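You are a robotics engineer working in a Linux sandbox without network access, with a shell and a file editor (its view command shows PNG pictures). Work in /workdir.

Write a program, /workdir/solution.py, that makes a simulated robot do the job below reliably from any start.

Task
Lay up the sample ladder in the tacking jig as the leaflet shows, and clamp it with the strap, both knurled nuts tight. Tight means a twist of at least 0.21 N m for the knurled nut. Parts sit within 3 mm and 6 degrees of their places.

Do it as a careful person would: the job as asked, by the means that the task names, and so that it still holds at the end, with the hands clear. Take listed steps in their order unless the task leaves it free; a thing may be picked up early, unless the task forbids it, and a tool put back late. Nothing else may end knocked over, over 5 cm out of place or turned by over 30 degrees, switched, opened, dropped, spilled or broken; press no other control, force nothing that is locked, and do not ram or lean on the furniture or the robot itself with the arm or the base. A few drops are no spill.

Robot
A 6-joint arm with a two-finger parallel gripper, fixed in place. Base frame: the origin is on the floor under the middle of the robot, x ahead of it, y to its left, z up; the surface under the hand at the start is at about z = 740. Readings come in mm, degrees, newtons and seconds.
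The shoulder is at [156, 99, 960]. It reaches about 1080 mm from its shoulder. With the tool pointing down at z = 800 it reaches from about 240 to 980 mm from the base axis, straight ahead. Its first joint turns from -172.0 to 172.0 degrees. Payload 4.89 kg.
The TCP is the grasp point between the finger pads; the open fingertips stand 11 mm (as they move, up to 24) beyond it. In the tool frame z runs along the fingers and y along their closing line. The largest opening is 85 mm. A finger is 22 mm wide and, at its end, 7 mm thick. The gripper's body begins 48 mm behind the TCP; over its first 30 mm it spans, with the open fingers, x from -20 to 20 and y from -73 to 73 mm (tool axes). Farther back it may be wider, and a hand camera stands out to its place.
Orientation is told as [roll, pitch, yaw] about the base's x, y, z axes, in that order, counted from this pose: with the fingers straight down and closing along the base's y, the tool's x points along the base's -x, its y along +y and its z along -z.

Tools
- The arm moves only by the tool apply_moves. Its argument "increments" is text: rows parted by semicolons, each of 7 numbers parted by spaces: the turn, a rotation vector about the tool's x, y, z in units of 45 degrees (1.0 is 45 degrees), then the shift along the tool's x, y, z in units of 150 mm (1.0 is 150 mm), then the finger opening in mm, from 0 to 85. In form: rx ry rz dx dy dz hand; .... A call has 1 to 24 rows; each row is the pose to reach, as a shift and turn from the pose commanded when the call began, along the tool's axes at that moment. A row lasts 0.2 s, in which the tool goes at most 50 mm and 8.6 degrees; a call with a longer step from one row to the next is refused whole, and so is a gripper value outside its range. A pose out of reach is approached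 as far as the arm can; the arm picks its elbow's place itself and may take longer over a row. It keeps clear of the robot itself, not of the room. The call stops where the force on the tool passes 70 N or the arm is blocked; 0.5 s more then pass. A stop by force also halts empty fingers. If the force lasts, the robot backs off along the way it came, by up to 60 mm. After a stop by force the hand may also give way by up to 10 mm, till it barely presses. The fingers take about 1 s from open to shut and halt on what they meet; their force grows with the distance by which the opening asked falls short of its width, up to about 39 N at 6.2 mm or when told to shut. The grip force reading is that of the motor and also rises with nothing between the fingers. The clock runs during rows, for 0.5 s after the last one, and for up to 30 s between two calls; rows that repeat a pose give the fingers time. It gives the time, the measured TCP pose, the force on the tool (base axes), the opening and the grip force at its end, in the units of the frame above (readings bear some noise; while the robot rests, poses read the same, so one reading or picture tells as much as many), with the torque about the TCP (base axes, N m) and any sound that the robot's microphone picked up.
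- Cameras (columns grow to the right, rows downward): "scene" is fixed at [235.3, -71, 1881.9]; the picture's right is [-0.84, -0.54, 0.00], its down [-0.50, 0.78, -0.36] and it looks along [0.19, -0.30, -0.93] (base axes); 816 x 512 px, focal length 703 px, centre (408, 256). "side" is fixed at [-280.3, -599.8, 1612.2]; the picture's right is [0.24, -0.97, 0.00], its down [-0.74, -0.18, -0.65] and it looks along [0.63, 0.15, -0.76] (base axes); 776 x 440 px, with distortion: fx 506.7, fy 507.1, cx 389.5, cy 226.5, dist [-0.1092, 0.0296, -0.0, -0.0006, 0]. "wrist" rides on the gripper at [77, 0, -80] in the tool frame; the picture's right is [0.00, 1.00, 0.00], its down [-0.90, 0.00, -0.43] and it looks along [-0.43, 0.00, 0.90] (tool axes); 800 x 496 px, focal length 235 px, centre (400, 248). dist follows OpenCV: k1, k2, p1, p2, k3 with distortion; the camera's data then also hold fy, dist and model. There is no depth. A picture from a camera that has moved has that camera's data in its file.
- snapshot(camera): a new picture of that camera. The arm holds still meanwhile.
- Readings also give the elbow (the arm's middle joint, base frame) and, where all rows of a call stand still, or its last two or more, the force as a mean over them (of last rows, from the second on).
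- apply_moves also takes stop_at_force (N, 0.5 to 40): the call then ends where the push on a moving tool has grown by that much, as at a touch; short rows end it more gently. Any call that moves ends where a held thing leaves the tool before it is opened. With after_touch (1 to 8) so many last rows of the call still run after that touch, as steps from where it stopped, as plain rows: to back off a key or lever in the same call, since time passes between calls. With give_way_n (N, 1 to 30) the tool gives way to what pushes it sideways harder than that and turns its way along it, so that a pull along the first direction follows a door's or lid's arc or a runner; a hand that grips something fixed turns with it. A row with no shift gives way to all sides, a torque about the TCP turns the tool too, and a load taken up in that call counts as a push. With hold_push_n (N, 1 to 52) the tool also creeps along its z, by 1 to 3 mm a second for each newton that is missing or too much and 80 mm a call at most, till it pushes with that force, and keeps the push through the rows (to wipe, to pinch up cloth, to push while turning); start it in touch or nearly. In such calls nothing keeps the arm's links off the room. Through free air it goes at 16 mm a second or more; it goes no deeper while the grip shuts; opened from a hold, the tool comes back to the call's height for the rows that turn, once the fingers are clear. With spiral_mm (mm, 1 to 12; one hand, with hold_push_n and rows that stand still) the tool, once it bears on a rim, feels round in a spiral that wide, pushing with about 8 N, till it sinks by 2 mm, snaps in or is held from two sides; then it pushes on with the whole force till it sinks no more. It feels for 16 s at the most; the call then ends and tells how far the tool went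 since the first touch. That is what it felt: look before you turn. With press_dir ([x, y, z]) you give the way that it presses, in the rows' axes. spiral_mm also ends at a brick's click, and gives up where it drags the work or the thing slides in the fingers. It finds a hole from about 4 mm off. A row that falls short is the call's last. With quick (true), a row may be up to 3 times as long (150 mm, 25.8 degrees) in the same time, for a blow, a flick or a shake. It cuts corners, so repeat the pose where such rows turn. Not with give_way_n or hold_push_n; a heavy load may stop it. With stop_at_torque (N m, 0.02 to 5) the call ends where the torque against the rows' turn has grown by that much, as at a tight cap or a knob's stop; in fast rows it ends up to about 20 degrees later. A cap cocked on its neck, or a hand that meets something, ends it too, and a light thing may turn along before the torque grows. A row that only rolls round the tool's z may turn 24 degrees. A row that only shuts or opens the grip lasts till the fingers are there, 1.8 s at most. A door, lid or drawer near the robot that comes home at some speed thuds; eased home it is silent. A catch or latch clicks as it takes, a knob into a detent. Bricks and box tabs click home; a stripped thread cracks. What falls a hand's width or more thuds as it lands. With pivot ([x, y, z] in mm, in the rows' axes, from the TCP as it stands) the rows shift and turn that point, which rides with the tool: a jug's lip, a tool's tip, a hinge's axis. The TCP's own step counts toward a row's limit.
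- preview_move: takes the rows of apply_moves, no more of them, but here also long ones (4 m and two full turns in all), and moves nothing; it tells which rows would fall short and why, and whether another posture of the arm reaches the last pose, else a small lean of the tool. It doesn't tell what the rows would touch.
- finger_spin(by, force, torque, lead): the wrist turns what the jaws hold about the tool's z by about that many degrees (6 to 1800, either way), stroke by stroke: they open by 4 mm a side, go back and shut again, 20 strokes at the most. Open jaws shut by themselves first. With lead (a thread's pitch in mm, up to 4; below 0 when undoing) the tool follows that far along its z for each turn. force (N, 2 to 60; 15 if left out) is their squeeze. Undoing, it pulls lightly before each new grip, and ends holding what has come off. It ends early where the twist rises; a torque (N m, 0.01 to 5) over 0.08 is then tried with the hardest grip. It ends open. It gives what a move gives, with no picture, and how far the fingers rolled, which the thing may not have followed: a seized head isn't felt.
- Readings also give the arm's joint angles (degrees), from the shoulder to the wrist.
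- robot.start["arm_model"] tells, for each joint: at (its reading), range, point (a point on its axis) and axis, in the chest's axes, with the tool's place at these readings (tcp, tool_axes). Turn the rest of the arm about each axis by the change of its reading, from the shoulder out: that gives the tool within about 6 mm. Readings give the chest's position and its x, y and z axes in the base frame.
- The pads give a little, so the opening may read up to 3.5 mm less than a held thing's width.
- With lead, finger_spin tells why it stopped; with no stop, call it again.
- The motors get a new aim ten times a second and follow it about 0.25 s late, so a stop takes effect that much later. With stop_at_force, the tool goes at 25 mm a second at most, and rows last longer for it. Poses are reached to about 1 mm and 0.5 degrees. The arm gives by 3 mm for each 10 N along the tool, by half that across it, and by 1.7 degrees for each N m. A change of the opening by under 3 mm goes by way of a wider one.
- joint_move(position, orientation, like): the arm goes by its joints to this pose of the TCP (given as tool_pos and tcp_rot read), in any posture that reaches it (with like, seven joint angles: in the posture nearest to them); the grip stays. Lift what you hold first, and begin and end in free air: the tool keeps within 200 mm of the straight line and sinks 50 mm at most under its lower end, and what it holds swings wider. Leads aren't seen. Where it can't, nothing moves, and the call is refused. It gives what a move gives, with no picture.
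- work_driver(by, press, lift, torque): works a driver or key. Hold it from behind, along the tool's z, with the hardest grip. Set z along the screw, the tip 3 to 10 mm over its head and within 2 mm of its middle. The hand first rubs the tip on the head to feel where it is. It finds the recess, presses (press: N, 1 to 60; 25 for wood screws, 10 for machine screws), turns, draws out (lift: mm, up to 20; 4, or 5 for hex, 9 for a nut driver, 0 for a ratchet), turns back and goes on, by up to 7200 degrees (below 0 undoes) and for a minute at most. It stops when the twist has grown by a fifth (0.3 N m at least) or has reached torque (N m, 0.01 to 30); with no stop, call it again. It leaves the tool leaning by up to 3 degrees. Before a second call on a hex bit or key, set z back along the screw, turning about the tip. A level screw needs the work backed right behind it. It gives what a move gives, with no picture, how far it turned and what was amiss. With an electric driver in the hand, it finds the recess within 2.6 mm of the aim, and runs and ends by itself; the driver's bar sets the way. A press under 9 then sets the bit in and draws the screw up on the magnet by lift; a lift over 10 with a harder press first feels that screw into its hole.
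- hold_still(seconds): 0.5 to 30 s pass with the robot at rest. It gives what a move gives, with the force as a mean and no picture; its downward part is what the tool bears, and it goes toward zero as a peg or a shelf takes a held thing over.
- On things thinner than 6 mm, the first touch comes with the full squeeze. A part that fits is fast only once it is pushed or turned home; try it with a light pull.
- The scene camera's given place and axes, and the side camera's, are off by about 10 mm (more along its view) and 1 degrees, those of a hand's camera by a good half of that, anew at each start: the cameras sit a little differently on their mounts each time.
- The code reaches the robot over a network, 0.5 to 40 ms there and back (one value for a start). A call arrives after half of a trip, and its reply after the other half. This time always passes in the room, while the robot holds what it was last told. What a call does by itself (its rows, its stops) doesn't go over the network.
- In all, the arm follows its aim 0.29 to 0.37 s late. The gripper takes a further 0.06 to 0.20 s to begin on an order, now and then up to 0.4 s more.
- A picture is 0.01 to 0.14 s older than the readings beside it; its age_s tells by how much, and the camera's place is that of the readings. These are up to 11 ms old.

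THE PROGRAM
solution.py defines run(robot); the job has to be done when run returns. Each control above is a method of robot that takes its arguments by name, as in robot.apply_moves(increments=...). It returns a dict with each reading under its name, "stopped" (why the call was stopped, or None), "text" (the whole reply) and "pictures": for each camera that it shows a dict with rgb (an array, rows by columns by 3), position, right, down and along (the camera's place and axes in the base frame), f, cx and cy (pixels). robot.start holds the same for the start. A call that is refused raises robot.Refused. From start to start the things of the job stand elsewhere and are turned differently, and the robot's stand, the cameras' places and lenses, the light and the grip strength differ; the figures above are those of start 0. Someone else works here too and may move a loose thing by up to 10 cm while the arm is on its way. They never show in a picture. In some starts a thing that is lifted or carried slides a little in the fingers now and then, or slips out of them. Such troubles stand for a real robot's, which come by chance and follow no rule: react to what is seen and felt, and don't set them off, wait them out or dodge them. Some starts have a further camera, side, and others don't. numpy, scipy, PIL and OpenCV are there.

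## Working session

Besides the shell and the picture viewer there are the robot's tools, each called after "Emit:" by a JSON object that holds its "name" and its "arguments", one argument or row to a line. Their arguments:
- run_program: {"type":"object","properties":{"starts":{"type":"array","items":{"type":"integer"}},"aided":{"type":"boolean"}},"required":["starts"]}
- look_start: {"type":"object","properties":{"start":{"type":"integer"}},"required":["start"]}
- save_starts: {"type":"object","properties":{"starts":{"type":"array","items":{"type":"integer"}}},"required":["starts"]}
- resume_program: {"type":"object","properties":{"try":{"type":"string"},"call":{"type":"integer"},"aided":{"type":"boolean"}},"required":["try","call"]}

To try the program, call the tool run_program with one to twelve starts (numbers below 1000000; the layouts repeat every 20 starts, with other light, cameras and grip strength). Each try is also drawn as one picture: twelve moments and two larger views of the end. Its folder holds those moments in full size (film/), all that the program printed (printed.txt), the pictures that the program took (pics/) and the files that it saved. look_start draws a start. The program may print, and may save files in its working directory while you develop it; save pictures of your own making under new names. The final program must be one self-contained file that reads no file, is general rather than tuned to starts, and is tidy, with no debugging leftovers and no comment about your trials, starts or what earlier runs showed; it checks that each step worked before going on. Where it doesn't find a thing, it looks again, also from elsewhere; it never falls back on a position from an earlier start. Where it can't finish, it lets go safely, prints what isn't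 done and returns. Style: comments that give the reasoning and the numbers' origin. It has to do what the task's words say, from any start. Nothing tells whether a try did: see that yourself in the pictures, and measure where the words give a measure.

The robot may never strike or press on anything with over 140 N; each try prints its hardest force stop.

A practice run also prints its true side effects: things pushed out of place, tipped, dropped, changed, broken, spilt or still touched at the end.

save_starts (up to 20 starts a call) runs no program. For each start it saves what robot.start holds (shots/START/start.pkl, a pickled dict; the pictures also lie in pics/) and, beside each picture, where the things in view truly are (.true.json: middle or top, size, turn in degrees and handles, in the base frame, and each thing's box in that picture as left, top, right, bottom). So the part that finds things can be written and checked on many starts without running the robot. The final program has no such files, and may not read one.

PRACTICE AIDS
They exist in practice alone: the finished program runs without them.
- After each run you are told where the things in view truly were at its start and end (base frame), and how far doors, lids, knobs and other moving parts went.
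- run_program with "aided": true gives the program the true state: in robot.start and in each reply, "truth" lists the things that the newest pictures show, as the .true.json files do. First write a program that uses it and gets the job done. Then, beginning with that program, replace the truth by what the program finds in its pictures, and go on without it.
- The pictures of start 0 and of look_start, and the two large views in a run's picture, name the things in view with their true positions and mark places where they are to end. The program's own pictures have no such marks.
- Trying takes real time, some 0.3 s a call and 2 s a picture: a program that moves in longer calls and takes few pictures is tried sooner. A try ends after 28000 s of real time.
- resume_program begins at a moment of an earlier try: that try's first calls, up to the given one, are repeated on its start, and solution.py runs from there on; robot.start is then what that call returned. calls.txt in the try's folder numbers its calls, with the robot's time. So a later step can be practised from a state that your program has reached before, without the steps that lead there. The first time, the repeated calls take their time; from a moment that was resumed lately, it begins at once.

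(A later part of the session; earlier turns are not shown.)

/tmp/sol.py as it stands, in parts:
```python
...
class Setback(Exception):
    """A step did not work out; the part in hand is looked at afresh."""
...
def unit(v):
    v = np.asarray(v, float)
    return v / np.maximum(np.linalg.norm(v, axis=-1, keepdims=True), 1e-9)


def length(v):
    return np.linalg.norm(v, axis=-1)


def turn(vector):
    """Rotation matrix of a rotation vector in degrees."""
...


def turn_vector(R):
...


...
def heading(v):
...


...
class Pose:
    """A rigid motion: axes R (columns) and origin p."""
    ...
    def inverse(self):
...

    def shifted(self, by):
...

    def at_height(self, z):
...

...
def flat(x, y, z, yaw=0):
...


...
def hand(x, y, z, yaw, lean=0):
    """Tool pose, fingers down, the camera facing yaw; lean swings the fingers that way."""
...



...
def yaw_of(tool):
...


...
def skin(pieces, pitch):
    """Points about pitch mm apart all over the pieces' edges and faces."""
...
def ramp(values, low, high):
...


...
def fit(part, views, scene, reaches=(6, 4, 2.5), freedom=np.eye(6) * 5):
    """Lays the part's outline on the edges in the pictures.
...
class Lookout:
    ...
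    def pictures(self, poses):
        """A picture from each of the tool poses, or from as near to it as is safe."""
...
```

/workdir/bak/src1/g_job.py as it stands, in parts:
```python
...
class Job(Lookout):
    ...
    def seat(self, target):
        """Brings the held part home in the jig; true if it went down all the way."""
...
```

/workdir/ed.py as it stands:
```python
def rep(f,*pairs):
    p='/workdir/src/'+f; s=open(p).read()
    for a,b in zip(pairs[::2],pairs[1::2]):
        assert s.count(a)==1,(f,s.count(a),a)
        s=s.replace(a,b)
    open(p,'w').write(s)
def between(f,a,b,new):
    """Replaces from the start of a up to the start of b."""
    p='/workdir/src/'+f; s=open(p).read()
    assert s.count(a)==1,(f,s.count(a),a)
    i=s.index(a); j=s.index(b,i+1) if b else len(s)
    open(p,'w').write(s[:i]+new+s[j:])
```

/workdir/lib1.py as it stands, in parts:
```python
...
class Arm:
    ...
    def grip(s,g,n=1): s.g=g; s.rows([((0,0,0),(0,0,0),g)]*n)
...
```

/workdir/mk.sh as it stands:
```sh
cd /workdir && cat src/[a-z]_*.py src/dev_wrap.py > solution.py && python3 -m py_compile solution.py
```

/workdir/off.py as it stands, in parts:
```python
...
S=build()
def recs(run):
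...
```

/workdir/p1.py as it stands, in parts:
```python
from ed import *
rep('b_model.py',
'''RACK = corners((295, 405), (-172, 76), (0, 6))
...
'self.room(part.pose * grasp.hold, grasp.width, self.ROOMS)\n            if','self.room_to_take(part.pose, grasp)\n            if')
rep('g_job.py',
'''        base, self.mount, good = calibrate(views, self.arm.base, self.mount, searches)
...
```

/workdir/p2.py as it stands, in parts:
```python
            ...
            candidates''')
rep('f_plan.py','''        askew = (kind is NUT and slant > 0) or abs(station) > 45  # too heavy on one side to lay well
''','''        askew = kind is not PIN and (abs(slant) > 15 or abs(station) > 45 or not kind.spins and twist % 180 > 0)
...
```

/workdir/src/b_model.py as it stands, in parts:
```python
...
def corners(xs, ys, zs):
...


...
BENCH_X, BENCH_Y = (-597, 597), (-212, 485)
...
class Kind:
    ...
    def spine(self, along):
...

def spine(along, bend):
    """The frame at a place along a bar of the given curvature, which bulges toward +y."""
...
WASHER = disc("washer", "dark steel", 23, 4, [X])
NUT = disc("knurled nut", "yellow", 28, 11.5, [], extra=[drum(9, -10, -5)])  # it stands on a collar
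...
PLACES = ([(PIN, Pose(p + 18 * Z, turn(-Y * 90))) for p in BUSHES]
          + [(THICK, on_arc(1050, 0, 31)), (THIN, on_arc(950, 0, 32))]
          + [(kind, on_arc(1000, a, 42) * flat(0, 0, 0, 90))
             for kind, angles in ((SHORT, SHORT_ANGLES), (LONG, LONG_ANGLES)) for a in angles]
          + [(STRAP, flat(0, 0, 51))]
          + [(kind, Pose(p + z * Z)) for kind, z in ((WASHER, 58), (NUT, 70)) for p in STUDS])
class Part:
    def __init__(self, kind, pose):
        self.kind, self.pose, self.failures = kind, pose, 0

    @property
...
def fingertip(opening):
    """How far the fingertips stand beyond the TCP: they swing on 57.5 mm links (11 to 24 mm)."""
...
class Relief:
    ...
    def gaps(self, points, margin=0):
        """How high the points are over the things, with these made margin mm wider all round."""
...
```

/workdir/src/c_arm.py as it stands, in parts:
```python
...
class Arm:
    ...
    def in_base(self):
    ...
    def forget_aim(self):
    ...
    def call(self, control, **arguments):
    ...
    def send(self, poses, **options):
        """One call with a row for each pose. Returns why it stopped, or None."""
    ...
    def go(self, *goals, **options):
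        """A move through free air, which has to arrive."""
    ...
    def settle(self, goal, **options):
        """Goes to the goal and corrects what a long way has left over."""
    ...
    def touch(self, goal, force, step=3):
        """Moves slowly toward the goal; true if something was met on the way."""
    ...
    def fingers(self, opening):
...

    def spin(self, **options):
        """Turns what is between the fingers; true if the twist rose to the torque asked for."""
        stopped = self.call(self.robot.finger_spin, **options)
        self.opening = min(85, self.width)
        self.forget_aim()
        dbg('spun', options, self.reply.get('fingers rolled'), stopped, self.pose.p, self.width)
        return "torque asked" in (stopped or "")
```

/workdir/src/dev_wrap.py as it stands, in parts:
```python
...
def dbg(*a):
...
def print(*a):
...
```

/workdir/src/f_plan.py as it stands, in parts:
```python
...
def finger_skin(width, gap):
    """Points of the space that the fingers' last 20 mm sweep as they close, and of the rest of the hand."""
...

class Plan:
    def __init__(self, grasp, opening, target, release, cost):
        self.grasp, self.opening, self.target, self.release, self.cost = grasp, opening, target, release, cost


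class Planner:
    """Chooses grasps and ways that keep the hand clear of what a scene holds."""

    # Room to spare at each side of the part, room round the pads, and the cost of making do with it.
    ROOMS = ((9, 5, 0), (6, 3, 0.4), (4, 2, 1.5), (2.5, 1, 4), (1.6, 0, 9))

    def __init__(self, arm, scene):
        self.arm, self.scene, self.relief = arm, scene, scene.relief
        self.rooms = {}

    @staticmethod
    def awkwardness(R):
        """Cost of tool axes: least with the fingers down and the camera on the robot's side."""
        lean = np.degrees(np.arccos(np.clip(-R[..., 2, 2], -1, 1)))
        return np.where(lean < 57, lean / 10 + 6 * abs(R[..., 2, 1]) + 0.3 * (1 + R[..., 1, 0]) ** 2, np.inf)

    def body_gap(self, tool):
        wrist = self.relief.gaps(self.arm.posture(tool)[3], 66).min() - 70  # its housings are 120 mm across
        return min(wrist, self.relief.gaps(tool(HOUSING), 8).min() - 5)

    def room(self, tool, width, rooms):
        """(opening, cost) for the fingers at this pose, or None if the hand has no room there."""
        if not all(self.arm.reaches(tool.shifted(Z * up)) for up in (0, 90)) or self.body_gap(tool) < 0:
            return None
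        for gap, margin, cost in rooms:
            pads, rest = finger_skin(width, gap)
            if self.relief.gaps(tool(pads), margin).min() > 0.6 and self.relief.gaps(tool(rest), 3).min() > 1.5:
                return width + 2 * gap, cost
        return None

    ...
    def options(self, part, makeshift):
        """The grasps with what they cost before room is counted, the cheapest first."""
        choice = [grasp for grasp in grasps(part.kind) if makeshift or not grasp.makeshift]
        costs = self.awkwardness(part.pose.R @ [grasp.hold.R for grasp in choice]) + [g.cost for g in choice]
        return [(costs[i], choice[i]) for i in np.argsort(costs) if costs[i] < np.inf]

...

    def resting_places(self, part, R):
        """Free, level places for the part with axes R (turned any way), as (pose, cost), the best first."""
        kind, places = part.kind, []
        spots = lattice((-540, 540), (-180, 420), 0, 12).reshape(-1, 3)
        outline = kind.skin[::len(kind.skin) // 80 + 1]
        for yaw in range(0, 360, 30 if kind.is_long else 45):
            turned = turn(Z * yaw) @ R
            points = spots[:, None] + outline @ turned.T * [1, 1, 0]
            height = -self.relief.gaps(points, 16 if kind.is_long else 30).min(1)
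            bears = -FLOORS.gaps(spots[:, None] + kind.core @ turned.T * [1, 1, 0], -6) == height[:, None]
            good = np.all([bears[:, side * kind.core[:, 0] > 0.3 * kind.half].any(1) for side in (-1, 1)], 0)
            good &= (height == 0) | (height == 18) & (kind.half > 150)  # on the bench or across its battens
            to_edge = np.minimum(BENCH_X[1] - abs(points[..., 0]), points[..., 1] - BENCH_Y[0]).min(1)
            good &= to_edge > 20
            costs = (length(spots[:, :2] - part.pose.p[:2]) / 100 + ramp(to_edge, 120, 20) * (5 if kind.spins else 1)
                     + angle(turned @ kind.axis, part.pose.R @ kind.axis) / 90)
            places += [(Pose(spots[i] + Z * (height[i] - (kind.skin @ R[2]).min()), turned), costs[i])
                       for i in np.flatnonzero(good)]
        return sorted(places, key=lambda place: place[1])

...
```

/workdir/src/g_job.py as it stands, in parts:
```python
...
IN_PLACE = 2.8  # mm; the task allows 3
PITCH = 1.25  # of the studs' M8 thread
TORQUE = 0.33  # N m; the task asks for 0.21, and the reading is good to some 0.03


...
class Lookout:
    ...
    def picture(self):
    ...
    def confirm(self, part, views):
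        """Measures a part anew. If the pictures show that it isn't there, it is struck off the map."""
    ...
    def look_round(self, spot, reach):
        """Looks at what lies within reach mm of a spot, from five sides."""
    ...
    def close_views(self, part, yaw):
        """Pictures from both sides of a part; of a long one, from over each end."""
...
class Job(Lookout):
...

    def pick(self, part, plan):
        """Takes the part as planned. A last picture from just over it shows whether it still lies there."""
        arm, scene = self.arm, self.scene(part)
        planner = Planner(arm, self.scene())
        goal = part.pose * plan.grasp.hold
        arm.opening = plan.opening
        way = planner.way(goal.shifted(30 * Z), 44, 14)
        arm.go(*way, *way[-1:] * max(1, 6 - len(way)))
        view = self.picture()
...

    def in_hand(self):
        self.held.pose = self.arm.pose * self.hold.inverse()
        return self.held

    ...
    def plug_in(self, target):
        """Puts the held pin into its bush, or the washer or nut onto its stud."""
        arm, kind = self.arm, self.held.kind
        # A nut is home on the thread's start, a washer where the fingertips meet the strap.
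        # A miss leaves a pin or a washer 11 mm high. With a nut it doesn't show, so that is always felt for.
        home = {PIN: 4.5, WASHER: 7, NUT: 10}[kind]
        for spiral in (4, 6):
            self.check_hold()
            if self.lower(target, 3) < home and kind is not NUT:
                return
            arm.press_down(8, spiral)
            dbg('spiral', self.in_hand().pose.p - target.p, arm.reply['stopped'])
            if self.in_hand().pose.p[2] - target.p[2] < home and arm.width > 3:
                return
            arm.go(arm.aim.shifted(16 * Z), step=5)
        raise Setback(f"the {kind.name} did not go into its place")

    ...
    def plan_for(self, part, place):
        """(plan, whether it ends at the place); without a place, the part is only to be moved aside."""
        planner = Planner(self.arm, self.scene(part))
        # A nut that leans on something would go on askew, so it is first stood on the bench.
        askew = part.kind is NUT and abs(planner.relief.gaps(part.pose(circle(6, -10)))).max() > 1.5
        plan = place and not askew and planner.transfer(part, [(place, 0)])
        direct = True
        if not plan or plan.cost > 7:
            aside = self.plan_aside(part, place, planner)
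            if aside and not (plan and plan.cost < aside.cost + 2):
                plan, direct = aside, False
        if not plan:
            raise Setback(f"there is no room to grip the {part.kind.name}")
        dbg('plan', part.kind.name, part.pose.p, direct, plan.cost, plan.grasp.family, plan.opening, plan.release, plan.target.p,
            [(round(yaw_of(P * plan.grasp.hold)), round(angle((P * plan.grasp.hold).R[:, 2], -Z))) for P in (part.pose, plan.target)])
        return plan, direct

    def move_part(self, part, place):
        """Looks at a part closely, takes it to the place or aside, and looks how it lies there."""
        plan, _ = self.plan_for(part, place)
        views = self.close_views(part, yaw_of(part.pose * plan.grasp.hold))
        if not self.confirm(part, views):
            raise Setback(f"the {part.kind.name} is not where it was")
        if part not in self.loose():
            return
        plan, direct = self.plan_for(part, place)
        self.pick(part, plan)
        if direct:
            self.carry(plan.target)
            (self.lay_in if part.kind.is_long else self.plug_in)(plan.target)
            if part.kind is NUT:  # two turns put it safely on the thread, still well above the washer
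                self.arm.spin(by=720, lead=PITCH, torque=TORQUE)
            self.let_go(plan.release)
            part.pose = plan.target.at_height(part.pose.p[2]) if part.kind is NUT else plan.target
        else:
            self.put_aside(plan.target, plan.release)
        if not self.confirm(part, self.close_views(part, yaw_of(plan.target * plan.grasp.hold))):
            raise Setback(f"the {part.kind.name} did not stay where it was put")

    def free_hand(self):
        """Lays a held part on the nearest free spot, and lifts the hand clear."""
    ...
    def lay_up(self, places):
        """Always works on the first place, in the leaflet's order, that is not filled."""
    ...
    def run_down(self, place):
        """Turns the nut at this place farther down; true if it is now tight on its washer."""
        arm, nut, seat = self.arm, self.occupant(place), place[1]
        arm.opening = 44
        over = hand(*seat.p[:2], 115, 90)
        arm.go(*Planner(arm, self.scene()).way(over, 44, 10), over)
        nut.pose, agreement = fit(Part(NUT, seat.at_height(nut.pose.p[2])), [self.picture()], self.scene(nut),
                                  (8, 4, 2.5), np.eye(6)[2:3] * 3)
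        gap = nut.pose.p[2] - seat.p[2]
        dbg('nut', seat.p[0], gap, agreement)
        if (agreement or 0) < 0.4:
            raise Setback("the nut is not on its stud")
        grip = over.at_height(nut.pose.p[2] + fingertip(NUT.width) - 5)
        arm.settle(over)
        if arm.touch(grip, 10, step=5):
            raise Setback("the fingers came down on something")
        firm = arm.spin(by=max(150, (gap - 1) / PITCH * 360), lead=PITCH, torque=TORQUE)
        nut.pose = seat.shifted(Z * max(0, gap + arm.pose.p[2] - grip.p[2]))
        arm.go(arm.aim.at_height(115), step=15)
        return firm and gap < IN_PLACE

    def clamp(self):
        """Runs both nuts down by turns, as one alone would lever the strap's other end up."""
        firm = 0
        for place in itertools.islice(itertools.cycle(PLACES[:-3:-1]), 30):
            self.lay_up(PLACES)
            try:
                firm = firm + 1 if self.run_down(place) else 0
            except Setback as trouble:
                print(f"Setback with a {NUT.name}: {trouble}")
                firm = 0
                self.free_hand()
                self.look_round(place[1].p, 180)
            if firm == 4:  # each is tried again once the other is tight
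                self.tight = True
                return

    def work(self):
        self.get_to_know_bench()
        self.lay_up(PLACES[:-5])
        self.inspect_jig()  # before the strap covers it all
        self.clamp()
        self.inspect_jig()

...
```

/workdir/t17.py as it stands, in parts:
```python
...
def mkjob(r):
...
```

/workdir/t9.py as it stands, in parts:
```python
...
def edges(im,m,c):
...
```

```bash
cd /workdir && cat > /tmp/e3.py <<'EOF'
import sys; sys.path.insert(0,'/workdir')
from ed import *
open('/workdir/src/c_arm.py','a').write('''
    def withstands(self, torque):
        """Grips what is between the open fingers, and tries if it stands up to a clockwise twist."""
        def twist():
            self.call(self.robot.hold_still, seconds=1)
            return -self.in_base.R[:, 2] @ self.reply["moment"]

        opening, zero = self.opening, twist()
        self.fingers(0)
        stopped = self.send([self.aim * flat(0, 0, 0, 2 * row) for row in range(1, 25)],
                            stop_at_torque=float(max(0.06, torque - (twist() - zero))))
        dbg('twist', stopped, self.width)
        self.fingers(opening)
        return "torque" in (stopped or "")
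''')
F='g_job.py'
rep(F,'''TORQUE = 0.33  # N m; the task asks for 0.21, and the reading is good to some 0.03
''','''# In N m. The task asks for 0.21, and a reading may be 0.06 too high; a weak grip slips at about 0.3.
TORQUE, PROOF = 0.33, 0.27
''',
'''        firm = arm.spin(by=max(150, (gap - 1) / PITCH * 360), lead=PITCH, torque=TORQUE)
        nut.pose = seat.shifted(Z * max(0, gap + arm.pose.p[2] - grip.p[2]))
        arm.go(arm.aim.at_height(115), step=15)
        return firm and gap < IN_PLACE
''','''        arm.spin(by=int(max(180, (gap - 0.8) / PITCH * 360)), lead=PITCH, torque=TORQUE, force=30)
        nut.pose = seat.shifted(Z * max(0, gap + arm.pose.p[2] - grip.p[2]))
        tight = gap < 2 and arm.withstands(PROOF)
        arm.go(arm.aim.at_height(115), step=15)
        return tight
''')
between(F,'        firm = 0\n        for place in','    def work','''        proofs = dict.fromkeys(PLACES[:-3:-1], 0)
        for place in itertools.islice(itertools.cycle(proofs), 30):
            self.lay_up(PLACES)
            try:
                proofs[place] += self.run_down(place)
            except Setback as trouble:
                print(f"Setback with a {NUT.name}: {trouble}")
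                proofs[place] = 0
                self.free_hand()
                self.look_round(place[1].p, 180)
            if min(proofs.values()) >= 2:  # so each was tried again once the other was tight
                self.tight = True
                return

''')
between('c_arm.py','    def spin(self','    def withstands','''    def spin(self, **options):
        self.call(self.robot.finger_spin, **options)
        dbg('spun', options, self.reply.get('fingers rolled'), self.reply['stopped'], self.pose.p, self.width)
        self.opening = min(85, self.width)
        self.forget_aim()

''')
between(F,'    def pick(self','    def in_hand','''    def reach_down(self, part, goal, opening):
        """Brings the fingers down to a part. A last picture from just over it shows whether it still lies there."""
        arm, scene = self.arm, self.scene(part)
        planner = Planner(arm, self.scene())
        arm.opening = opening
        way = planner.way(goal.shifted(30 * Z), 44, 14)
        arm.go(*way, *way[-1:] * max(1, 7 - len(way)))
        pose, agreement = fit(part, [self.picture()], scene, (6, 4, 2.5), np.diag([2, 2, 0.05, 0.05, 0.05, 1.0]))
        dbg('last look', pose.p - part.pose.p, agreement)
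        if agreement is not None and (agreement < 0.4 or length(pose.p - part.pose.p) > 3):
            raise Setback("it has moved")
        arm.settle(way[-1])
        near = goal.shifted(Z * (part.pose(part.kind.skin)[:, 2].max() - goal(Z * 24)[2] + 6))
        # A washer is so thin that the fingertips feel for the surface beside it.
        on_flat = part.kind is WASHER and planner.relief.gaps(goal(corners([0], (-15, 15), [24]))).min() < 2.5
        met = (near.p[2] < arm.aim.p[2] - 15 and arm.touch(near, 10, step=12)
               or arm.touch(goal.shifted(-3 * Z * on_flat), 3 if on_flat else 7, step=2 if on_flat else 5))
        if met and arm.pose.p[2] > goal.p[2] + 2:
            part.snags.append(goal)
            raise Setback("the fingers came down on something")
        if met:
            arm.go(arm.aim.shifted(0.5 * Z))

    def pick(self, part, plan):
        arm, goal = self.arm, part.pose * plan.grasp.hold
        self.reach_down(part, goal, plan.opening)
        arm.fingers(0)
        dbg('gripped', arm.width, (goal.inverse() * arm.pose).p, turn_vector(goal.R.T @ arm.pose.R))
        if not -4 < arm.width - plan.grasp.width < 3.5:
            part.snags.append(goal)
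            raise Setback("the fingers did not close on it")
        # The pads centre and square the part; only the misses along them remain.
        miss = goal.inverse() * arm.pose
        if arm.touch(arm.aim.shifted(12 * Z), 18, step=5):  # the strap, the heaviest, weighs 8 N
            raise Setback("it is caught")
        self.held, self.hold = part, plan.grasp.hold * Pose(miss.p * [1, 0, 1], turn(turn_vector(miss.R) * Y))
        self.parts.remove(part)

    def slide(self, part):
        """Drags or pushes a part that can't be lifted where it lies away from what hems it in."""
        plan = Planner(self.arm, self.scene(part)).slide(part)
        if not plan:
            raise Setback("there is no room to grip it")
        tool, opening, shift = plan
        dbg('slide', part.kind.name, part.pose.p, tool.p, yaw_of(tool), opening, shift)
        self.reach_down(part, tool, opening)
        self.arm.fingers(0)
        if self.arm.touch(self.arm.aim.shifted(shift), 15, step=5):
            part.snags.append(tool)
        self.arm.fingers(opening)
        self.free_hand()
        part.pose = part.pose.shifted(shift)
        self.look_round(part.pose.p, 170 + part.kind.half)

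''')
between(F,'        if not plan:\n            raise Setback(f"there is no room to grip the','        dbg(\'plan\'','')
rep(F,"        dbg('plan', part","        plan and dbg('plan', part",
'''        views = self.close_views(part, yaw_of(part.pose * plan.grasp.hold))
        if not self.confirm(part, views):
            raise Setback(f"the {part.kind.name} is not where it was")
''','''        if not self.confirm(part, self.close_views(part, yaw_of(part.pose * plan.grasp.hold) if plan else 90)):
            raise Setback("it is not where it was")
''',
'''        self.pick(part, plan)
''','''        if not plan:
            return self.slide(part)
        self.pick(part, plan)
''',
'''Setback(f"the {part.kind.name} did not stay where it was put")''','''Setback("it did not stay where it was put")''',
'''Setback(f"the {kind.name} did not go into its place")''','''Setback("it did not go into its place")''')
rep('b_model.py','''        self.kind, self.pose, self.failures = kind, pose, 0
''','''        self.kind, self.pose = kind, pose
        self.failures, self.snags = 0, []  # snags: tool poses at which it could not be taken
''')
rep('f_plan.py',
'''        costs = self.awkwardness(part.pose.R @ [grasp.hold.R for grasp in choice]) + [g.cost for g in choice]
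''','''        p, R = part.pose([grasp.hold.p for grasp in choice]), part.pose.R @ [grasp.hold.R for grasp in choice]
        costs = self.awkwardness(R) + [grasp.cost for grasp in choice] + 12 * self.snags_at(part, p, R)
''',
'''    def body_gap(self, tool):
''','''    @staticmethod
    def snags_at(part, p, R):
        """How often the part could not be taken with the tool about so."""
        return sum((length(p - snag.p) < 14) & (abs(R[..., 1] @ snag.R[:, 1]) > 0.9) & (R[..., 2] @ snag.R[:, 2] > 0.9)
                   for snag in part.snags)

    def body_gap(self, tool):
''',
'''    def resting_places(self''','''    def slide(self, part):
        """How to bring a part along the ground to where it can be lifted: (tool pose, opening, shift), or None."""
        kind, points = part.kind, part.pose(part.kind.skin)
        ground = points[:, 2].min()
        proper = [grasp for _, grasp in self.options(Part(kind, part.pose), True)
                  if (part.pose * grasp.hold)(Z * fingertip(grasp.width))[2] > ground + 1][:30]
        # Bars are dragged by any spot that has room for the fingers.
        stations = sorted(np.arange(10 - kind.half, kind.half - 9, 12), key=abs) if kind.is_long else []
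        holds = [(hand(*at.p + Z * (fingertip(kind.width) - 3), heading(at.R[:, 0]) + side), kind.width, 0)
                 for at in (part.pose * kind.spine(station) for station in stations) for side in (0, 180)]
        for rooms, distance, yaw in itertools.product((2, 4), (10, 18, 30, 50, 80, 120), range(0, 360, 15)):
            yaw += heading(part.pose.R[:, 0])
            way, across = turn(Z * yaw).T[:2]
            stops = np.outer(np.linspace(0, distance, distance // 8 + 2), way)
            goal = part.pose.shifted(stops[-1])
            if (self.relief.gaps(points + stops[1:, None], -1).min() < -1 or to_edge(goal(kind.skin)).min() < 10
                    or not any(self.room(goal * grasp.hold, grasp.width, self.ROOMS[:3]) for grasp in proper)):
                continue
            # Anything can be pushed by the shut fingers, which are 13 mm thick and start 4 mm behind it.
            rear = points[points @ way < (points @ way).min() + 1].mean(0) - 17 * way
            pushes = [(hand(*(rear + offset * across)[:2], ground + fingertip(0) + 1.5, yaw + side), 0, 10)
                      for offset in (0, 5, -5, 8, -8) for side in (90, -90)]
            for tool, width, lost in holds + pushes:
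                room = not self.snags_at(part, tool.p, tool.R)
                for stop in [*stops[::-1] + lost * way, 0 * way]:
                    room = room and self.room(tool.shifted(stop), width, self.ROOMS[rooms - 1:rooms])
                if room:
                    return tool, room[0] * bool(width), (distance + lost) * way
        return None

    def resting_places(self''',
'''            to_edge = np.minimum(BENCH_X[1] - abs(points[..., 0]), points[..., 1] - BENCH_Y[0]).min(1)
            good &= to_edge > 20
''','''            inside = to_edge(points).min(1)
            good &= inside > 20
''','ramp(to_edge, 120, 20)','ramp(inside, 120, 20)',
'''class Plan:
''','''def to_edge(points):
    """How far the points are from the bench's open edges."""
    return np.minimum(BENCH_X[1] - abs(points[..., 0]), points[..., 1] - BENCH_Y[0])


class Plan:
''',
'''            pads, rest = finger_skin(width, gap)
''','''            pads, rest = finger_skin(width, gap if width else 0)
''')
EOF
python3 /tmp/e3.py && sh mk.sh && cat > t29.py <<'EOF'
from t17 import *
S.dbg=lambda *a:None
def show(j,p,place):
    t=time.time(); plan,d=j.plan_for(p,place)
    if plan: print(p.kind.name,p.pose.p,'plan',d,round(plan.cost,1),plan.grasp.family,round(time.time()-t,1)); return
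    s=S.Planner(j.arm,j.scene(p)).slide(p)
    print(p.kind.name,p.pose.p,'slide',s and (s[0].p,round(S.yaw_of(s[0])),s[1],s[2]),round(time.time()-t,1))
    if s: p.pose=p.pose.shifted(s[2]*(1-10/S.length(s[2])*(s[1]==0))); plan,d=j.plan_for(p,place); print('    then',plan and (d,round(plan.cost,1),plan.grasp.family))
if __name__=='__main__':
  for r in ('005_start26','006_start19'):
    j=mkjob(r); show(j,[p for p in j.parts if p.kind is S.THIN][0],S.PLACES[5][1])
  j=mkjob('006_start12')
  for kind,pose,k in ((S.SHORT,S.flat(229.2,0,4,90),6),(S.SHORT,S.flat(0,-114.2,4,0),6),(S.SHORT,S.flat(290.8,-50,4,90),6),(S.PIN,S.flat(233,0,8,90),0),(S.STRAP,S.flat(-237.5,0,5,90),14),
      (S.WASHER,S.flat(236.6,0,2),15),(S.NUT,S.flat(240,100,10),17),(S.SHORT,S.flat(350,85,4,0),6),(S.NUT,S.Pose([100,160,5.75],S.turn(180*S.X)),17),(S.NUT,S.Pose([100,160,14],S.turn(90*S.Y)),17),(S.THICK,S.flat(0,-117.5,7,0),4)):
    p=S.Part(kind,pose); j.parts.append(p); show(j,p,S.PLACES[k][1]); j.parts.remove(p)
EOF
python3 t29.py
```

```text
thin curved bar [-239.1   -6.6    6. ] slide None 4.6
thin curved bar [-145.3  121.5    6. ] slide (array([-324.7,   81. ,   25.5]), 138, 0, array([18.9, 20.6,  0. ])) 3.2
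    then (True, np.float64(8.1), ((0, 0, 0, 0), 0, 3))
short cross bar [229.2   0.    4. ] slide None 4.6
short cross bar [   0.  -114.2    4. ] slide None 9.3
short cross bar [290.8 -50.    4. ] slide None 4.2
stop pin [233.   0.   8.] plan False 22.1 ((0,), 6.5, 4.5) 3.9
strap [-237.5    0.     5. ] slide None 1.0
washer [236.6   0.    2. ] plan True 2.3 ((0, 0, 0, 0), 6, 1.2) 0.3
knurled nut [240. 100.  10.] plan False 14.8 ((20, 0, 0, 0), 0, 2) 1.2
short cross bar [350.  85.   4.] slide None 4.3
knurled nut [100.  160.    5.8] plan False 18.5 ((125, 0, 180, 0), -8.5, 2.5) 1.0
knurled nut [100. 160.  14.] plan False 26.6 ((55, 0, 0, 0), -8.5, 2.5) 0.5
thick curved bar [   0.  -117.5    7. ] slide (array([-206.5, -128.8,   25.5]), 75, 0, array([ 86.9, -23.3,   0. ])) 4.9
    then (True, np.float64(3.0), ((0, 0, 0, 0), 0, 6))
```

```bash
cd /workdir && cat > /tmp/e4.py <<'EOF'
import sys; sys.path.insert(0,'/workdir')
from ed import *
between('f_plan.py','    def slide(self','    def resting_places','''    def freeing_shifts(self, part):
        """The level shifts with a free way that bring a part to where it can be lifted, the best first."""
        points, shifts = part.pose(part.kind.skin), []
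        proper = (grasp for _, grasp in self.options(Part(part.kind, part.pose), True)
                  if (part.pose * grasp.hold)(finger_skin(grasp.width, 4)[0])[:, 2].min() > points[:, 2].min() + 0.9)
        proper = list(itertools.islice(proper, 24))
        for yaw in range(0, 360, 15):
            way = turn(Z * (yaw + heading(part.pose.R[:, 0]))) @ X
            for distance in itertools.chain(range(4, 20, 2), range(20, 140, 10)):
                moved = part.pose.shifted(distance * way)
                if self.relief.gaps(points + distance * way, -1).min() < -1 or to_edge(points + distance * way).min() < 5:
                    break
                rooms = [room for grasp in proper if (room := self.room(moved * grasp.hold, grasp.width, self.ROOMS[2:]))]
                if rooms:
                    cost = min(cost for _, cost in rooms)
                    shifts.append((cost + distance / 25, distance * way))
                    if cost < 2:
                        break
        return [shift for _, shift in sorted(shifts, key=lambda entry: entry[0])]

    def slide(self, part):
        """How to bring a part along the ground to where it can be lifted: (tool pose, opening, shift), or None."""
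        kind, points = part.kind, part.pose(part.kind.skin)

        def drags(shift):  # a bar is dragged by any spot that has room for the fingers
            for station in sorted(np.arange(10 - kind.half, kind.half - 9, 12), key=abs) * kind.is_long:
                at = part.pose * kind.spine(station)
                for side in (0, 180):
                    yield hand(*at.p + Z * (fingertip(kind.width) - 3), heading(at.R[:, 0]) + side), kind.width, shift

        def pushes(shift):  # the shut fingers are 7 mm thick at their tips and 13 farther up
            way = unit(shift)
            start = points[points @ way < (points @ way).min() + 1].mean(0) - 17 * way
            for offset, side in itertools.product((0, 5, -5, 9, -9), (90, -90)):
                spot = start + offset * np.cross(Z, way)
                yield hand(*spot[:2], points[:, 2].min() + fingertip(0) + 1.5, heading(way) + side), 0, shift + 14 * way

        shifts = self.freeing_shifts(part)
        for means, rooms, shift in itertools.product((drags, pushes), (self.ROOMS[1:2], self.ROOMS[3:4]), shifts[:30]):
            for tool, width, travel in means(shift):
                stops = np.linspace(0, 1, int(length(travel) / 8) + 2)
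                if not self.snags_at(part, tool.p, tool.R) and all(
                        self.room(tool.shifted(t * travel), width, rooms) for t in stops):
                    return tool, width and width + 2 * rooms[0][0], travel
        return None

''')
EOF
python3 /tmp/e4.py && sh mk.sh && python3 t29.py
```

```text
thin curved bar [-239.1   -6.6    6. ] slide (array([-252.9, -122.1,   27.3]), -100, 24, array([-6.7,  4.4,  0. ])) 6.1
    then (False, np.float64(11.8), ((0, 24, 180, 0), 0, 4.5))
thin curved bar [-145.3  121.5    6. ] slide (array([-244.9,  111.8,   27.3]), 9, 17.0, array([ 3. , 13.7,  0. ])) 4.8
    then (True, np.float64(7.1), ((0, 0, 0, 0), 0, 4.5))
short cross bar [229.2   0.    4. ] slide None 5.5
short cross bar [   0.  -114.2    4. ] slide None 7.0
short cross bar [290.8 -50.    4. ] slide None 4.4
stop pin [233.   0.   8.] plan False 22.1 ((0,), 6.5, 4.5) 4.0
strap [-237.5    0.     5. ] slide (array([-242.6, -227. ,   25.5]), 180, 0, array([  0., 144.,   0.])) 1.2
    then (True, np.float64(13.9), ((-10, -8, 0, 0), 0, 1))
washer [236.6   0.    2. ] plan True 2.3 ((0, 0, 0, 0), 6, 1.2) 0.3
knurled nut [240. 100.  10.] plan False 14.8 ((20, 0, 0, 0), 0, 2) 1.3
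short cross bar [350.  85.   4.] slide None 5.1
knurled nut [100.  160.    5.8] plan False 18.5 ((125, 0, 180, 0), -8.5, 2.5) 1.0
knurled nut [100. 160.  14.] plan False 26.6 ((55, 0, 0, 0), -8.5, 2.5) 0.4
thick curved bar [   0.  -117.5    7. ] slide (array([-208.1, -127.1,   25.5]), 60, 0, array([ 46.8, -27. ,   0. ])) 5.6
    then (True, np.float64(1.9), ((0, 0, 0, 0), 0, 6))
```

```bash
cd /workdir && cat > /tmp/e5.py <<'EOF'
import sys; sys.path.insert(0,'/workdir')
from ed import *
between('f_plan.py','        points, shifts = part.pose(part.kind.skin), []','        return [shift for _','''        points, upright, shifts = part.pose(part.kind.skin), {}, []
        for cost, grasp in self.options(Part(part.kind, part.pose), True):
            tool = part.pose * grasp.hold
            if tool.R[2, 2] < -0.99 and tool(finger_skin(grasp.width, 4)[0])[:, 2].min() > points[:, 2].min() + 0.7:
                upright.setdefault((*np.round(tool.p[:2] / 15), yaw_of(tool) // 30), (tool, grasp.width, cost))
        for yaw in range(0, 360, 15):
            for distance in itertools.chain(range(4, 20, 2), range(20, 200, 10)):
                shift = turn(Z * (yaw + heading(part.pose.R[:, 0]))) @ X * distance
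                if self.relief.gaps(points + shift, -1).min() < -1 or to_edge(points + shift).min() < 5:
                    break
                costs = [(room[1] + cost, room[1]) for tool, width, cost in upright.values()
                         if (room := self.room(tool.shifted(shift), width, self.ROOMS[2:]))]
                if costs:
                    shifts.append((min(costs)[0] + distance / 25, shift))
                    if min(costs)[1] < 2:
                        break
''')
EOF
python3 /tmp/e5.py && sh mk.sh && python3 t29.py
```

```text
thin curved bar [-239.1   -6.6    6. ] slide (array([-252.9, -122.1,   27.3]), -100, 24, array([ -8.8, -13.4,   0. ])) 5.2
    then (True, np.float64(9.3), ((0, 0, 180, 0), 0, 4.5))
thin curved bar [-145.3  121.5    6. ] slide (array([-244.9,  111.8,   27.3]), 9, 17.0, array([ 3. , 13.7,  0. ])) 4.0
    then (True, np.float64(7.1), ((0, 0, 0, 0), 0, 4.5))
short cross bar [229.2   0.    4. ] slide None 4.7
short cross bar [   0.  -114.2    4. ] slide (array([ -92. , -122.9,   26.1]), 90, 0, array([184.,   0.,   0.])) 6.3
    then (False, np.float64(24.8), ((0, 70, 0, 0), 0, 2))
short cross bar [290.8 -50.    4. ] slide None 4.1
stop pin [233.   0.   8.] plan False 22.1 ((0,), 6.5, 4.5) 3.8
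strap [-237.5    0.     5. ] slide (array([-242.6, -227. ,   25.5]), 180, 0, array([  0., 164.,   0.])) 1.2
    then (True, np.float64(3.0), ((0, 24, 0, 0), 0, 3.5))
washer [236.6   0.    2. ] plan True 2.3 ((0, 0, 0, 0), 6, 1.2) 0.3
knurled nut [240. 100.  10.] plan False 14.8 ((20, 0, 0, 0), 0, 2) 1.2
short cross bar [350.  85.   4.] slide None 4.7
knurled nut [100.  160.    5.8] plan False 18.5 ((125, 0, 180, 0), -8.5, 2.5) 0.9
knurled nut [100. 160.  14.] plan False 26.6 ((55, 0, 0, 0), -8.5, 2.5) 0.4
thick curved bar [   0.  -117.5    7. ] slide (array([-208.1, -127.1,   25.5]), 60, 0, array([ 46.8, -27. ,   0. ])) 5.4
    then (True, np.float64(1.9), ((0, 0, 0, 0), 0, 6))
```

```bash
cd /workdir && python3 - <<'EOF'
from ed import *
rep('f_plan.py','(0, 5, -5, 9, -9)','(0, 5, -5, 9, -9, 11, -11)')
EOF
sh mk.sh && python3 t29.py | grep short
```

```text
short cross bar [229.2   0.    4. ] slide None 4.7
short cross bar [   0.  -114.2    4. ] slide (array([ -92. , -124.9,   26.1]), 90, 0, array([184.,   0.,   0.])) 6.7
short cross bar [290.8 -50.    4. ] slide None 4.5
short cross bar [350.  85.   4.] slide None 5.2
```

Emit:
{"name": "run_program", "arguments": {
  "starts": [5,6,17,19],
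  "aided": true
}}

```text
start 5: the program ran to its end; ended at 1328 s after 649 calls; force stops 0; side effects: none; picture: runs/016_start5/film.png
truly, at the start (base frame, mm): thick curved bar middle [829.0, -153.0, 765.0], turned -45.0 degrees; thin curved bar middle [730.0, -178.0, 753.0], turned -37.0 degrees; long end bar middle [243.0, -549.0, 764.0], turned -135.0 degrees; short cross bar middle [197.0, -508.0, 764.0], turned -135.0 degrees; short cross bar middle [217.0, -532.0, 764.0], turned -135.0 degrees; short cross bar middle [265.0, -571.0, 764.0], turned -135.0 degrees; short cross bar middle [284.0, -595.0, 764.0], turned -135.0 degrees; short cross bar middle [326.0, -641.0, 764.0], turned -135.0 degrees; short cross bar middle [352.0, -659.0, 764.0], turned -135.0 degrees; long end bar middle [306.0, -617.0, 764.0], turned -135.0 degrees; stop pin middle [624.0, -576.0, 763.0], turned 108.0 degrees; stop pin middle [513.0, -618.0, 763.0], turned -1.0 degrees; stop pin middle [579.0, -560.0, 763.0], turned -17.0 degrees; stop pin middle [486.0, -905.0, 763.0], turned 28.0 degrees; hold-down strap middle [869.0, -113.0, 763.0], turned -45.0 degrees; clamp washer middle [441.0, -650.0, 759.0], turned -135.0 degrees
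truly, at the end (base frame, mm): thick curved bar middle [595.0, -411.0, 771.0], turned -135.0 degrees; thin curved bar middle [526.0, -340.0, 772.0], turned 45.0 degrees; long end bar middle [449.0, -481.0, 782.0], turned 126.0 degrees; short cross bar middle [485.0, -454.0, 782.0], turned 129.0 degrees; short cross bar middle [517.0, -425.0, 782.0], turned 131.0 degrees; short cross bar middle [549.0, -396.0, 782.0], turned -46.0 degrees; short cross bar middle [609.0, -333.0, 782.0], turned 139.0 degrees; short cross bar middle [580.0, -365.0, 782.0], turned 136.0 degrees; short cross bar middle [638.0, -300.0, 782.0], turned 141.0 degrees; long end bar middle [663.0, -265.0, 782.0], turned -36.0 degrees; stop pin middle [727.0, -263.0, 776.0], turned 108.0 degrees; stop pin middle [391.0, -460.0, 776.0], turned 0.0 degrees; stop pin middle [645.0, -207.0, 776.0], turned -17.0 degrees; stop pin middle [448.0, -543.0, 776.0], turned 103.0 degrees; hold-down strap middle [556.0, -371.0, 790.0], turned -135.0 degrees; clamp washer middle [693.0, -233.0, 797.0], turned -135.0 degrees
The ladder is laid up and clamped.

start 6: the program ran to its end; ended at 1535 s after 789 calls; force stops 0; side effects: none; picture: runs/016_start6/film.png
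truly, at the start (base frame, mm): thick curved bar middle [758.0, -83.0, 765.0], turned -45.0 degrees; thin curved bar middle [656.0, -121.0, 746.0], turned 132.0 degrees; long end bar middle [172.0, -479.0, 764.0], turned -135.0 degrees; short cross bar middle [126.0, -437.0, 764.0], turned -135.0 degrees; short cross bar middle [153.0, -455.0, 764.0], turned -135.0 degrees; short cross bar middle [194.0, -501.0, 764.0], turned -135.0 degrees; short cross bar middle [214.0, -525.0, 764.0], turned -135.0 degrees; short cross bar middle [255.0, -571.0, 764.0], turned -135.0 degrees; short cross bar middle [282.0, -588.0, 764.0], turned -135.0 degrees; long end bar middle [236.0, -546.0, 764.0], turned -135.0 degrees; stop pin middle [589.0, -438.0, 763.0], turned 116.0 degrees; stop pin middle [256.0, -321.0, 763.0], turned -57.0 degrees; stop pin middle [416.0, -601.0, 771.0], turned 86.0 degrees; stop pin middle [455.0, -712.0, 748.0], turned -61.0 degrees; hold-down strap middle [798.0, -43.0, 763.0], turned -45.0 degrees; clamp washer middle [370.0, -579.0, 759.0], turned -135.0 degrees
truly, at the end (base frame, mm): thick curved bar middle [525.0, -338.0, 771.0], turned -135.0 degrees; thin curved bar middle [455.0, -269.0, 772.0], turned -135.0 degrees; long end bar middle [378.0, -409.0, 782.0], turned -54.0 degrees; short cross bar middle [413.0, -382.0, 782.0], turned 129.0 degrees; short cross bar middle [446.0, -356.0, 782.0], turned -49.0 degrees; short cross bar middle [479.0, -327.0, 782.0], turned -46.0 degrees; short cross bar middle [538.0, -263.0, 782.0], turned 139.0 degrees; short cross bar middle [509.0, -294.0, 782.0], turned 136.0 degrees; short cross bar middle [567.0, -229.0, 782.0], turned -39.0 degrees; long end bar middle [593.0, -195.0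, 782.0], turned 144.0 degrees; stop pin middle [574.0, -136.0, 776.0], turned 116.0 degrees; stop pin middle [656.0, -193.0, 776.0], turned -57.0 degrees; stop pin middle [320.0, -389.0, 776.0], turned 86.0 degrees; stop pin middle [377.0, -472.0, 776.0], turned 142.0 degrees; hold-down strap middle [486.0, -300.0, 790.0], turned -135.0 degrees; clamp washer middle [622.0, -162.0, 797.0], turned -135.0 degrees
The ladder is laid up and clamped.

start 17: the program ran to its end; ended at 1408 s after 735 calls; force stops 2, the hardest at 71 N; side effects: none; picture: runs/016_start17/film.png
truly, at the start (base frame, mm): thick curved bar middle [829.0, -83.0, 765.0], turned -45.0 degrees; thin curved bar middle [683.0, -131.0, 755.0], turned -20.0 degrees; long end bar middle [243.0, -479.0, 764.0], turned -135.0 degrees; short cross bar middle [197.0, -437.0, 764.0], turned -135.0 degrees; short cross bar middle [217.0, -461.0, 764.0], turned -135.0 degrees; short cross bar middle [265.0, -501.0, 764.0], turned -135.0 degrees; short cross bar middle [284.0, -525.0, 764.0], turned -135.0 degrees; short cross bar middle [326.0, -571.0, 764.0], turned -135.0 degrees; short cross bar middle [367.0, -574.0, 764.0], turned -135.0 degrees; long end bar middle [306.0, -546.0, 764.0], turned -135.0 degrees; stop pin middle [635.0, -498.0, 763.0], turned -110.0 degrees; stop pin middle [554.0, -505.0, 763.0], turned -33.0 degrees; stop pin middle [485.0, -544.0, 763.0], turned -4.0 degrees; stop pin middle [396.0, -808.0, 763.0], turned 71.0 degrees; hold-down strap middle [869.0, -43.0, 763.0], turned -45.0 degrees; clamp washer middle [441.0, -579.0, 759.0], turned -135.0 degrees
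truly, at the end (base frame, mm): thick curved bar middle [594.0, -340.0, 771.0], turned -135.0 degrees; thin curved bar middle [525.0, -270.0, 772.0], turned -135.0 degrees; long end bar middle [449.0, -410.0, 782.0], turned 126.0 degrees; short cross bar middle [484.0, -383.0, 782.0], turned 129.0 degrees; short cross bar middle [518.0, -355.0, 782.0], turned 131.0 degrees; short cross bar middle [549.0, -326.0, 782.0], turned 134.0 degrees; short cross bar middle [611.0, -263.0, 782.0], turned 139.0 degrees; short cross bar middle [581.0, -295.0, 782.0], turned 136.0 degrees; short cross bar middle [638.0, -228.0, 782.0], turned -39.0 degrees; long end bar middle [665.0, -194.0, 782.0], turned 144.0 degrees; stop pin middle [645.0, -136.0, 776.0], turned -103.0 degrees; stop pin middle [727.0, -193.0, 776.0], turned -34.0 degrees; stop pin middle [391.0, -389.0, 776.0], turned -5.0 degrees; stop pin middle [448.0, -472.0, 776.0], turned 71.0 degrees; hold-down strap middle [555.0, -300.0, 791.0], turned -135.0 degrees; clamp washer middle [693.0, -162.0, 798.0], turned -121.0 degrees
Setback with a thin curved bar: stopped in row 8: the force on the tool passed its limit at 71 N (the readings are from after the stop); the commanded pose is now the measured one
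Setback with a thin curved bar: stopped in row 8: the force on the tool passed its limit at 70 N (the readings are from after the stop); the commanded pose is now the measured one
Setback with a knurled nut: stopped in row 3: the held thing left the tool; the commanded pose is now the measured one
Setback with a knurled nut: stopped in row 9: the held thing left the tool; the commanded pose is now the measured one
The ladder is laid up and clamped.

start 19: the program ran to its end; ended at 1423 s after 695 calls; force stops 0; side effects: none; picture: runs/016_start19/film.png
truly, at the start (base frame, mm): thick curved bar middle [900.0, -153.0, 765.0], turned -45.0 degrees; thin curved bar middle [811.0, -350.0, 746.0], turned -132.0 degrees; long end bar middle [313.0, -549.0, 764.0], turned -135.0 degrees; short cross bar middle [267.0, -508.0, 764.0], turned -135.0 degrees; short cross bar middle [287.0, -532.0, 764.0], turned -135.0 degrees; short cross bar middle [335.0, -571.0, 764.0], turned -135.0 degrees; short cross bar middle [355.0, -595.0, 764.0], turned -135.0 degrees; short cross bar middle [397.0, -641.0, 764.0], turned -135.0 degrees; short cross bar middle [423.0, -659.0, 764.0], turned -135.0 degrees; long end bar middle [377.0, -617.0, 764.0], turned -135.0 degrees; stop pin middle [674.0, -551.0, 763.0], turned 29.0 degrees; stop pin middle [587.0, -785.0, 763.0], turned -119.0 degrees; stop pin middle [615.0, -638.0, 763.0], turned 43.0 degrees; stop pin middle [670.0, -630.0, 763.0], turned 101.0 degrees; hold-down strap middle [940.0, -113.0, 763.0], turned -45.0 degrees; clamp washer middle [511.0, -650.0, 759.0], turned -135.0 degrees
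truly, at the end (base frame, mm): thick curved bar middle [666.0, -410.0, 771.0], turned -135.0 degrees; thin curved bar middle [595.0, -341.0, 772.0], turned -135.0 degrees; long end bar middle [521.0, -480.0, 782.0], turned -54.0 degrees; short cross bar middle [555.0, -453.0, 782.0], turned 129.0 degrees; short cross bar middle [588.0, -426.0, 782.0], turned 131.0 degrees; short cross bar middle [620.0, -396.0, 782.0], turned -47.0 degrees; short cross bar middle [681.0, -334.0, 782.0], turned 138.0 degrees; short cross bar middle [651.0, -365.0, 782.0], turned 136.0 degrees; short cross bar middle [708.0, -299.0, 782.0], turned -39.0 degrees; long end bar middle [736.0, -266.0, 782.0], turned -36.0 degrees; stop pin middle [715.0, -206.0, 776.0], turned 30.0 degrees; stop pin middle [518.0, -542.0, 776.0], turned -120.0 degrees; stop pin middle [461.0, -460.0, 776.0], turned 43.0 degrees; stop pin middle [797.0, -264.0, 776.0], turned 102.0 degrees; hold-down strap middle [626.0, -371.0, 790.0], turned -135.0 degrees; clamp washer middle [764.0, -233.0, 797.0], turned -135.0 degrees
The ladder is laid up and clamped.
```

```bash
cd /workdir && cat > ev.py <<'EOF'
"""Final errors of aided runs from the truth in their last pictures."""
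from rr import *
import re
KEY={'stop pin':S.PIN,'thick':S.THICK,'thin':S.THIN,'short':S.SHORT,'long':S.LONG,'strap':S.STRAP,'washer':S.WASHER,'nut':S.NUT}
def jig(run):
    l=[l for l in open(f'runs/{run}/log.txt') if 'calibrated' in l][-1]
    g=np.array([float(x) for x in re.findall(r'\[([^\]]*)\]',l)[0].split()])[:2]
    F=S.turn(S.Z*-135)[:2,:2]; k=np.round((g-[484.4,-370.9])@F/50); o=np.array([484.4,-370.9])+F@k*50
    return S.flat(*o,740,-135).inverse(),(g-o)@F
def errors(tj,things):
    out={}
    for name,c in things:
        k=[v for a,v in KEY.items() if a in name]
        if not k: continue
        k=k[0]; mid=(k.skin.min(0)+k.skin.max(0))/2; p=tj(c)
        i,P=min([(i,P) for i,(kk,P) in enumerate(S.PLACES) if kk is k],key=lambda e:S.length(e[1](mid)-p))
        e=(p-P(mid))@(P.R if k.is_long else np.eye(3))
        if i not in out or S.length(e)<S.length(out[i]): out[i]=e
    return dict(sorted(out.items()))
if __name__=='__main__':
  for run in sys.argv[1:]:
    R=recs(run); tj,d=jig(run)
    T=[(t['name'],t['centre']) for _,_,r in R[-12:] for t in r.get('truth',[])]
    E=errors(tj,T)
    print(run,'cal',d,'along',' '.join('%d:%.1f'%(i,e[0]) for i,e in E.items() if 4<=i<=14),'| max across %.1f z %.1f all %.1f'%(max(abs(e[1]) for e in E.values()),max(abs(e[2]) for e in E.values()),max(S.length(e) for e in E.values())), open(f'runs/{run}/log.txt').readlines()[-1].strip())
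EOF
python3 ev.py 008_start0 008_start14 009_start1 009_start3 009_start8 009_start18 016_start5 016_start6 016_start17 016_start19;  grep -v -E "cand|check" runs/016_start17/log.txt | awk '/==== place 5/{f=1} /==== place 6/{f=0} f' | cut -c1-190
```

```text
008_start0 cal [-0.1  0.1] along 4:0.4 5:-0.4 6:-0.6 7:-0.0 8:0.9 9:0.2 10:-0.1 11:0.3 12:-0.5 13:1.0 14:-0.4 | max across 1.1 z 0.0 all 1.3 1064 real 983.26 cpu 60.25
008_start14 cal [-0.1  0.3] along 4:0.7 5:-0.1 6:-0.3 7:-1.2 8:1.1 9:1.1 10:0.1 11:1.1 12:-0.9 13:-1.0 14:0.7 | max across 1.4 z 1.0 all 1.8 1147 real 1038.85 cpu 65.41
009_start1 cal [-0.1 -0.1] along 4:-0.3 5:-0.3 6:1.2 7:0.1 8:0.4 9:0.4 10:-0.5 11:-0.2 12:0.4 13:0.5 14:0.4 | max across 1.0 z 0.0 all 1.4 717 real 1799.08 cpu 166.88
009_start3 cal [-0.1 -0.1] along 4:1.1 5:0.4 6:0.2 7:-0.0 8:-1.2 9:0.2 10:0.7 11:-0.5 12:-1.1 13:0.2 14:0.4 | max across 1.0 z 1.0 all 1.3 767 real 2062.92 cpu 152.03
009_start8 cal [-0.3 -0.1] along 4:-0.4 5:0.4 6:0.5 7:-0.6 8:0.4 9:-0.3 10:0.2 11:0.4 12:-1.0 13:-0.3 14:-0.4 | max across 1.0 z 1.0 all 1.1 673 real 1799.72 cpu 168.66
009_start18 cal [ 0.1 -0.1] along 4:-0.1 5:0.7 6:0.5 7:0.1 8:-0.3 9:0.4 10:0.2 11:0.5 12:-0.4 13:-1.0 14:-0.1 | max across 1.1 z 0.0 all 1.1 642 real 1732.74 cpu 154.46
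016_start5 cal [0.1 0.3] along 4:0.1 5:-1.3 6:0.4 7:-0.6 8:-0.3 9:-0.3 10:-0.6 11:1.1 12:-1.1 13:0.6 14:-0.6 | max across 1.2 z 1.0 all 1.7 649 real 660.49 cpu 60.01 MB 354
016_start6 cal [-0.1  0.1] along 4:-2.0 5:-1.3 6:-0.0 7:-0.3 8:-0.7 9:1.4 10:0.5 11:-0.7 12:-0.1 13:-0.6 14:-1.3 | max across 1.3 z 1.0 all 2.0 789 real 742.38 cpu 73.71 MB 354
016_start17 cal [0.2 0. ] along 4:0.7 5:-0.1 6:-0.4 7:1.4 8:0.9 9:0.2 10:0.6 11:0.2 12:0.4 13:0.3 14:-0.1 | max across 1.0 z 0.0 all 1.4 735 real 716.94 cpu 71.29 MB 354
016_start19 cal [-0.1 -0. ] along 4:-0.8 5:0.7 6:-0.8 7:1.0 8:-0.1 9:-0.1 10:0.4 11:-0.2 12:1.3 13:0.5 14:-0.1 | max across 0.8 z 1.0 all 1.4 695 real 707.43 cpu 65.58 MB 354
176 ==== place 5 thin curved bar attempt 1 t 270.5
176 plan thin curved bar [-215.   -31.1   19. ] False 20.23 ((0, -8, 0, 315), 0, 2) 30 24 [-300.  -12.   24.] [(116, 7), (120, 45)]
184 confirm thin curved bar [-215.   -31.1   19. ] [-215.7  -31.8   19. ] [ 0.2 -0.5 -0.1] 0.92
184 plan thin curved bar [-215.7  -31.8   19. ] False 20.34 ((0, -8, 0, 315), 0, 2) 30 24 [-300.  -12.   24.] [(115, 8), (120, 45)]
185 PRINT Setback with a thin curved bar: stopped in row 8: the force on the tool passed its limit at 71 N (the readings are from after the stop); the commanded pose is now the measured one
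197 ==== place 5 thin curved bar attempt 2 t 302.4
197 plan thin curved bar [-215.7  -31.8   19. ] False 20.34 ((0, -8, 0, 315), 0, 2) 30 24 [-300.  -12.   24.] [(115, 8), (120, 45)]
205 confirm thin curved bar [-215.7  -31.8   19. ] [-215.6  -31.8   18.6] [-0.1  0.7  0. ] 0.92
205 plan thin curved bar [-215.6  -31.8   18.6] False 20.2 ((0, -8, 0, 315), 0, 2) 30 24 [-300.  -12.   24.] [(115, 7), (120, 45)]
206 PRINT Setback with a thin curved bar: stopped in row 8: the force on the tool passed its limit at 70 N (the readings are from after the stop); the commanded pose is now the measured one
218 ==== place 5 thin curved bar attempt 3 t 330.9
218 plan thin curved bar [-215.6  -31.8   18.6] False 20.2 ((0, -8, 0, 315), 0, 2) 30 24 [-300.  -12.   24.] [(115, 7), (120, 45)]
226 confirm thin curved bar [-215.6  -31.8   18.6] [-215.6  -32.    19. ] [-0.2  0.2 -0.1] 0.95
226 plan thin curved bar [-215.6  -32.    19. ] False 20.15 ((0, -8, 0, 315), 0, 2) 30 24 [-300.  -12.   24.] [(115, 7), (120, 45)]
228 last look [-0.9 -1.2 -0. ] 0.52
232 gripped 12.3 [-0.7  0.3  0.4] [-0.  0.  0.]
236 over [ 0.5 -0.4 23.3] [0.1 0.1 0.1]
237 lowered [ 0.4 -0.2  0.5] [-0.7, -0.1, -1.8] [0.06, 0.02, 0.04] 12.3
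248 confirm thin curved bar [-299.6  -12.2   24.5] [-300.   -11.9   24. ] [-0.1 -0.1 -1. ] 0.96
248 ==== place 5 thin curved bar attempt 4 t 373.7
248 plan thin curved bar [-300.   -11.9   24. ] True 3.9 ((0, 0, 0, 0), 0, 15.5) 30 17.0 [  0. -36.  32.] [(119, 0), (0, 0)]
256 confirm thin curved bar [-300.   -11.9   24. ] [-300.   -11.7   24. ] [ 0.  -0.   0.1] 0.97
256 plan thin curved bar [-300.   -11.7   24. ] True 3.9 ((0, 0, 0, 0), 0, 15.5) 30 17.0 [  0. -36.  32.] [(119, 0), (0, 0)]
258 last look [ 0.7 -1.9 -0. ] 0.69
261 gripped 11.8 [ 0.3 -0.1 -0.3] [-0.1 -0.   0.1]
266 over [-0.4  0.  54.1] [-0.3  0.2 -0.2]
268 lowered [-0.1  0.5  0.1] [0.6, -0.1, -3.2] [0.01, -0.02, 0.0] 11.8
279 confirm thin curved bar [  0. -36.  32.] [  0.2 -35.2  30.9] [ 0.   0.  -0.1] 0.92
```

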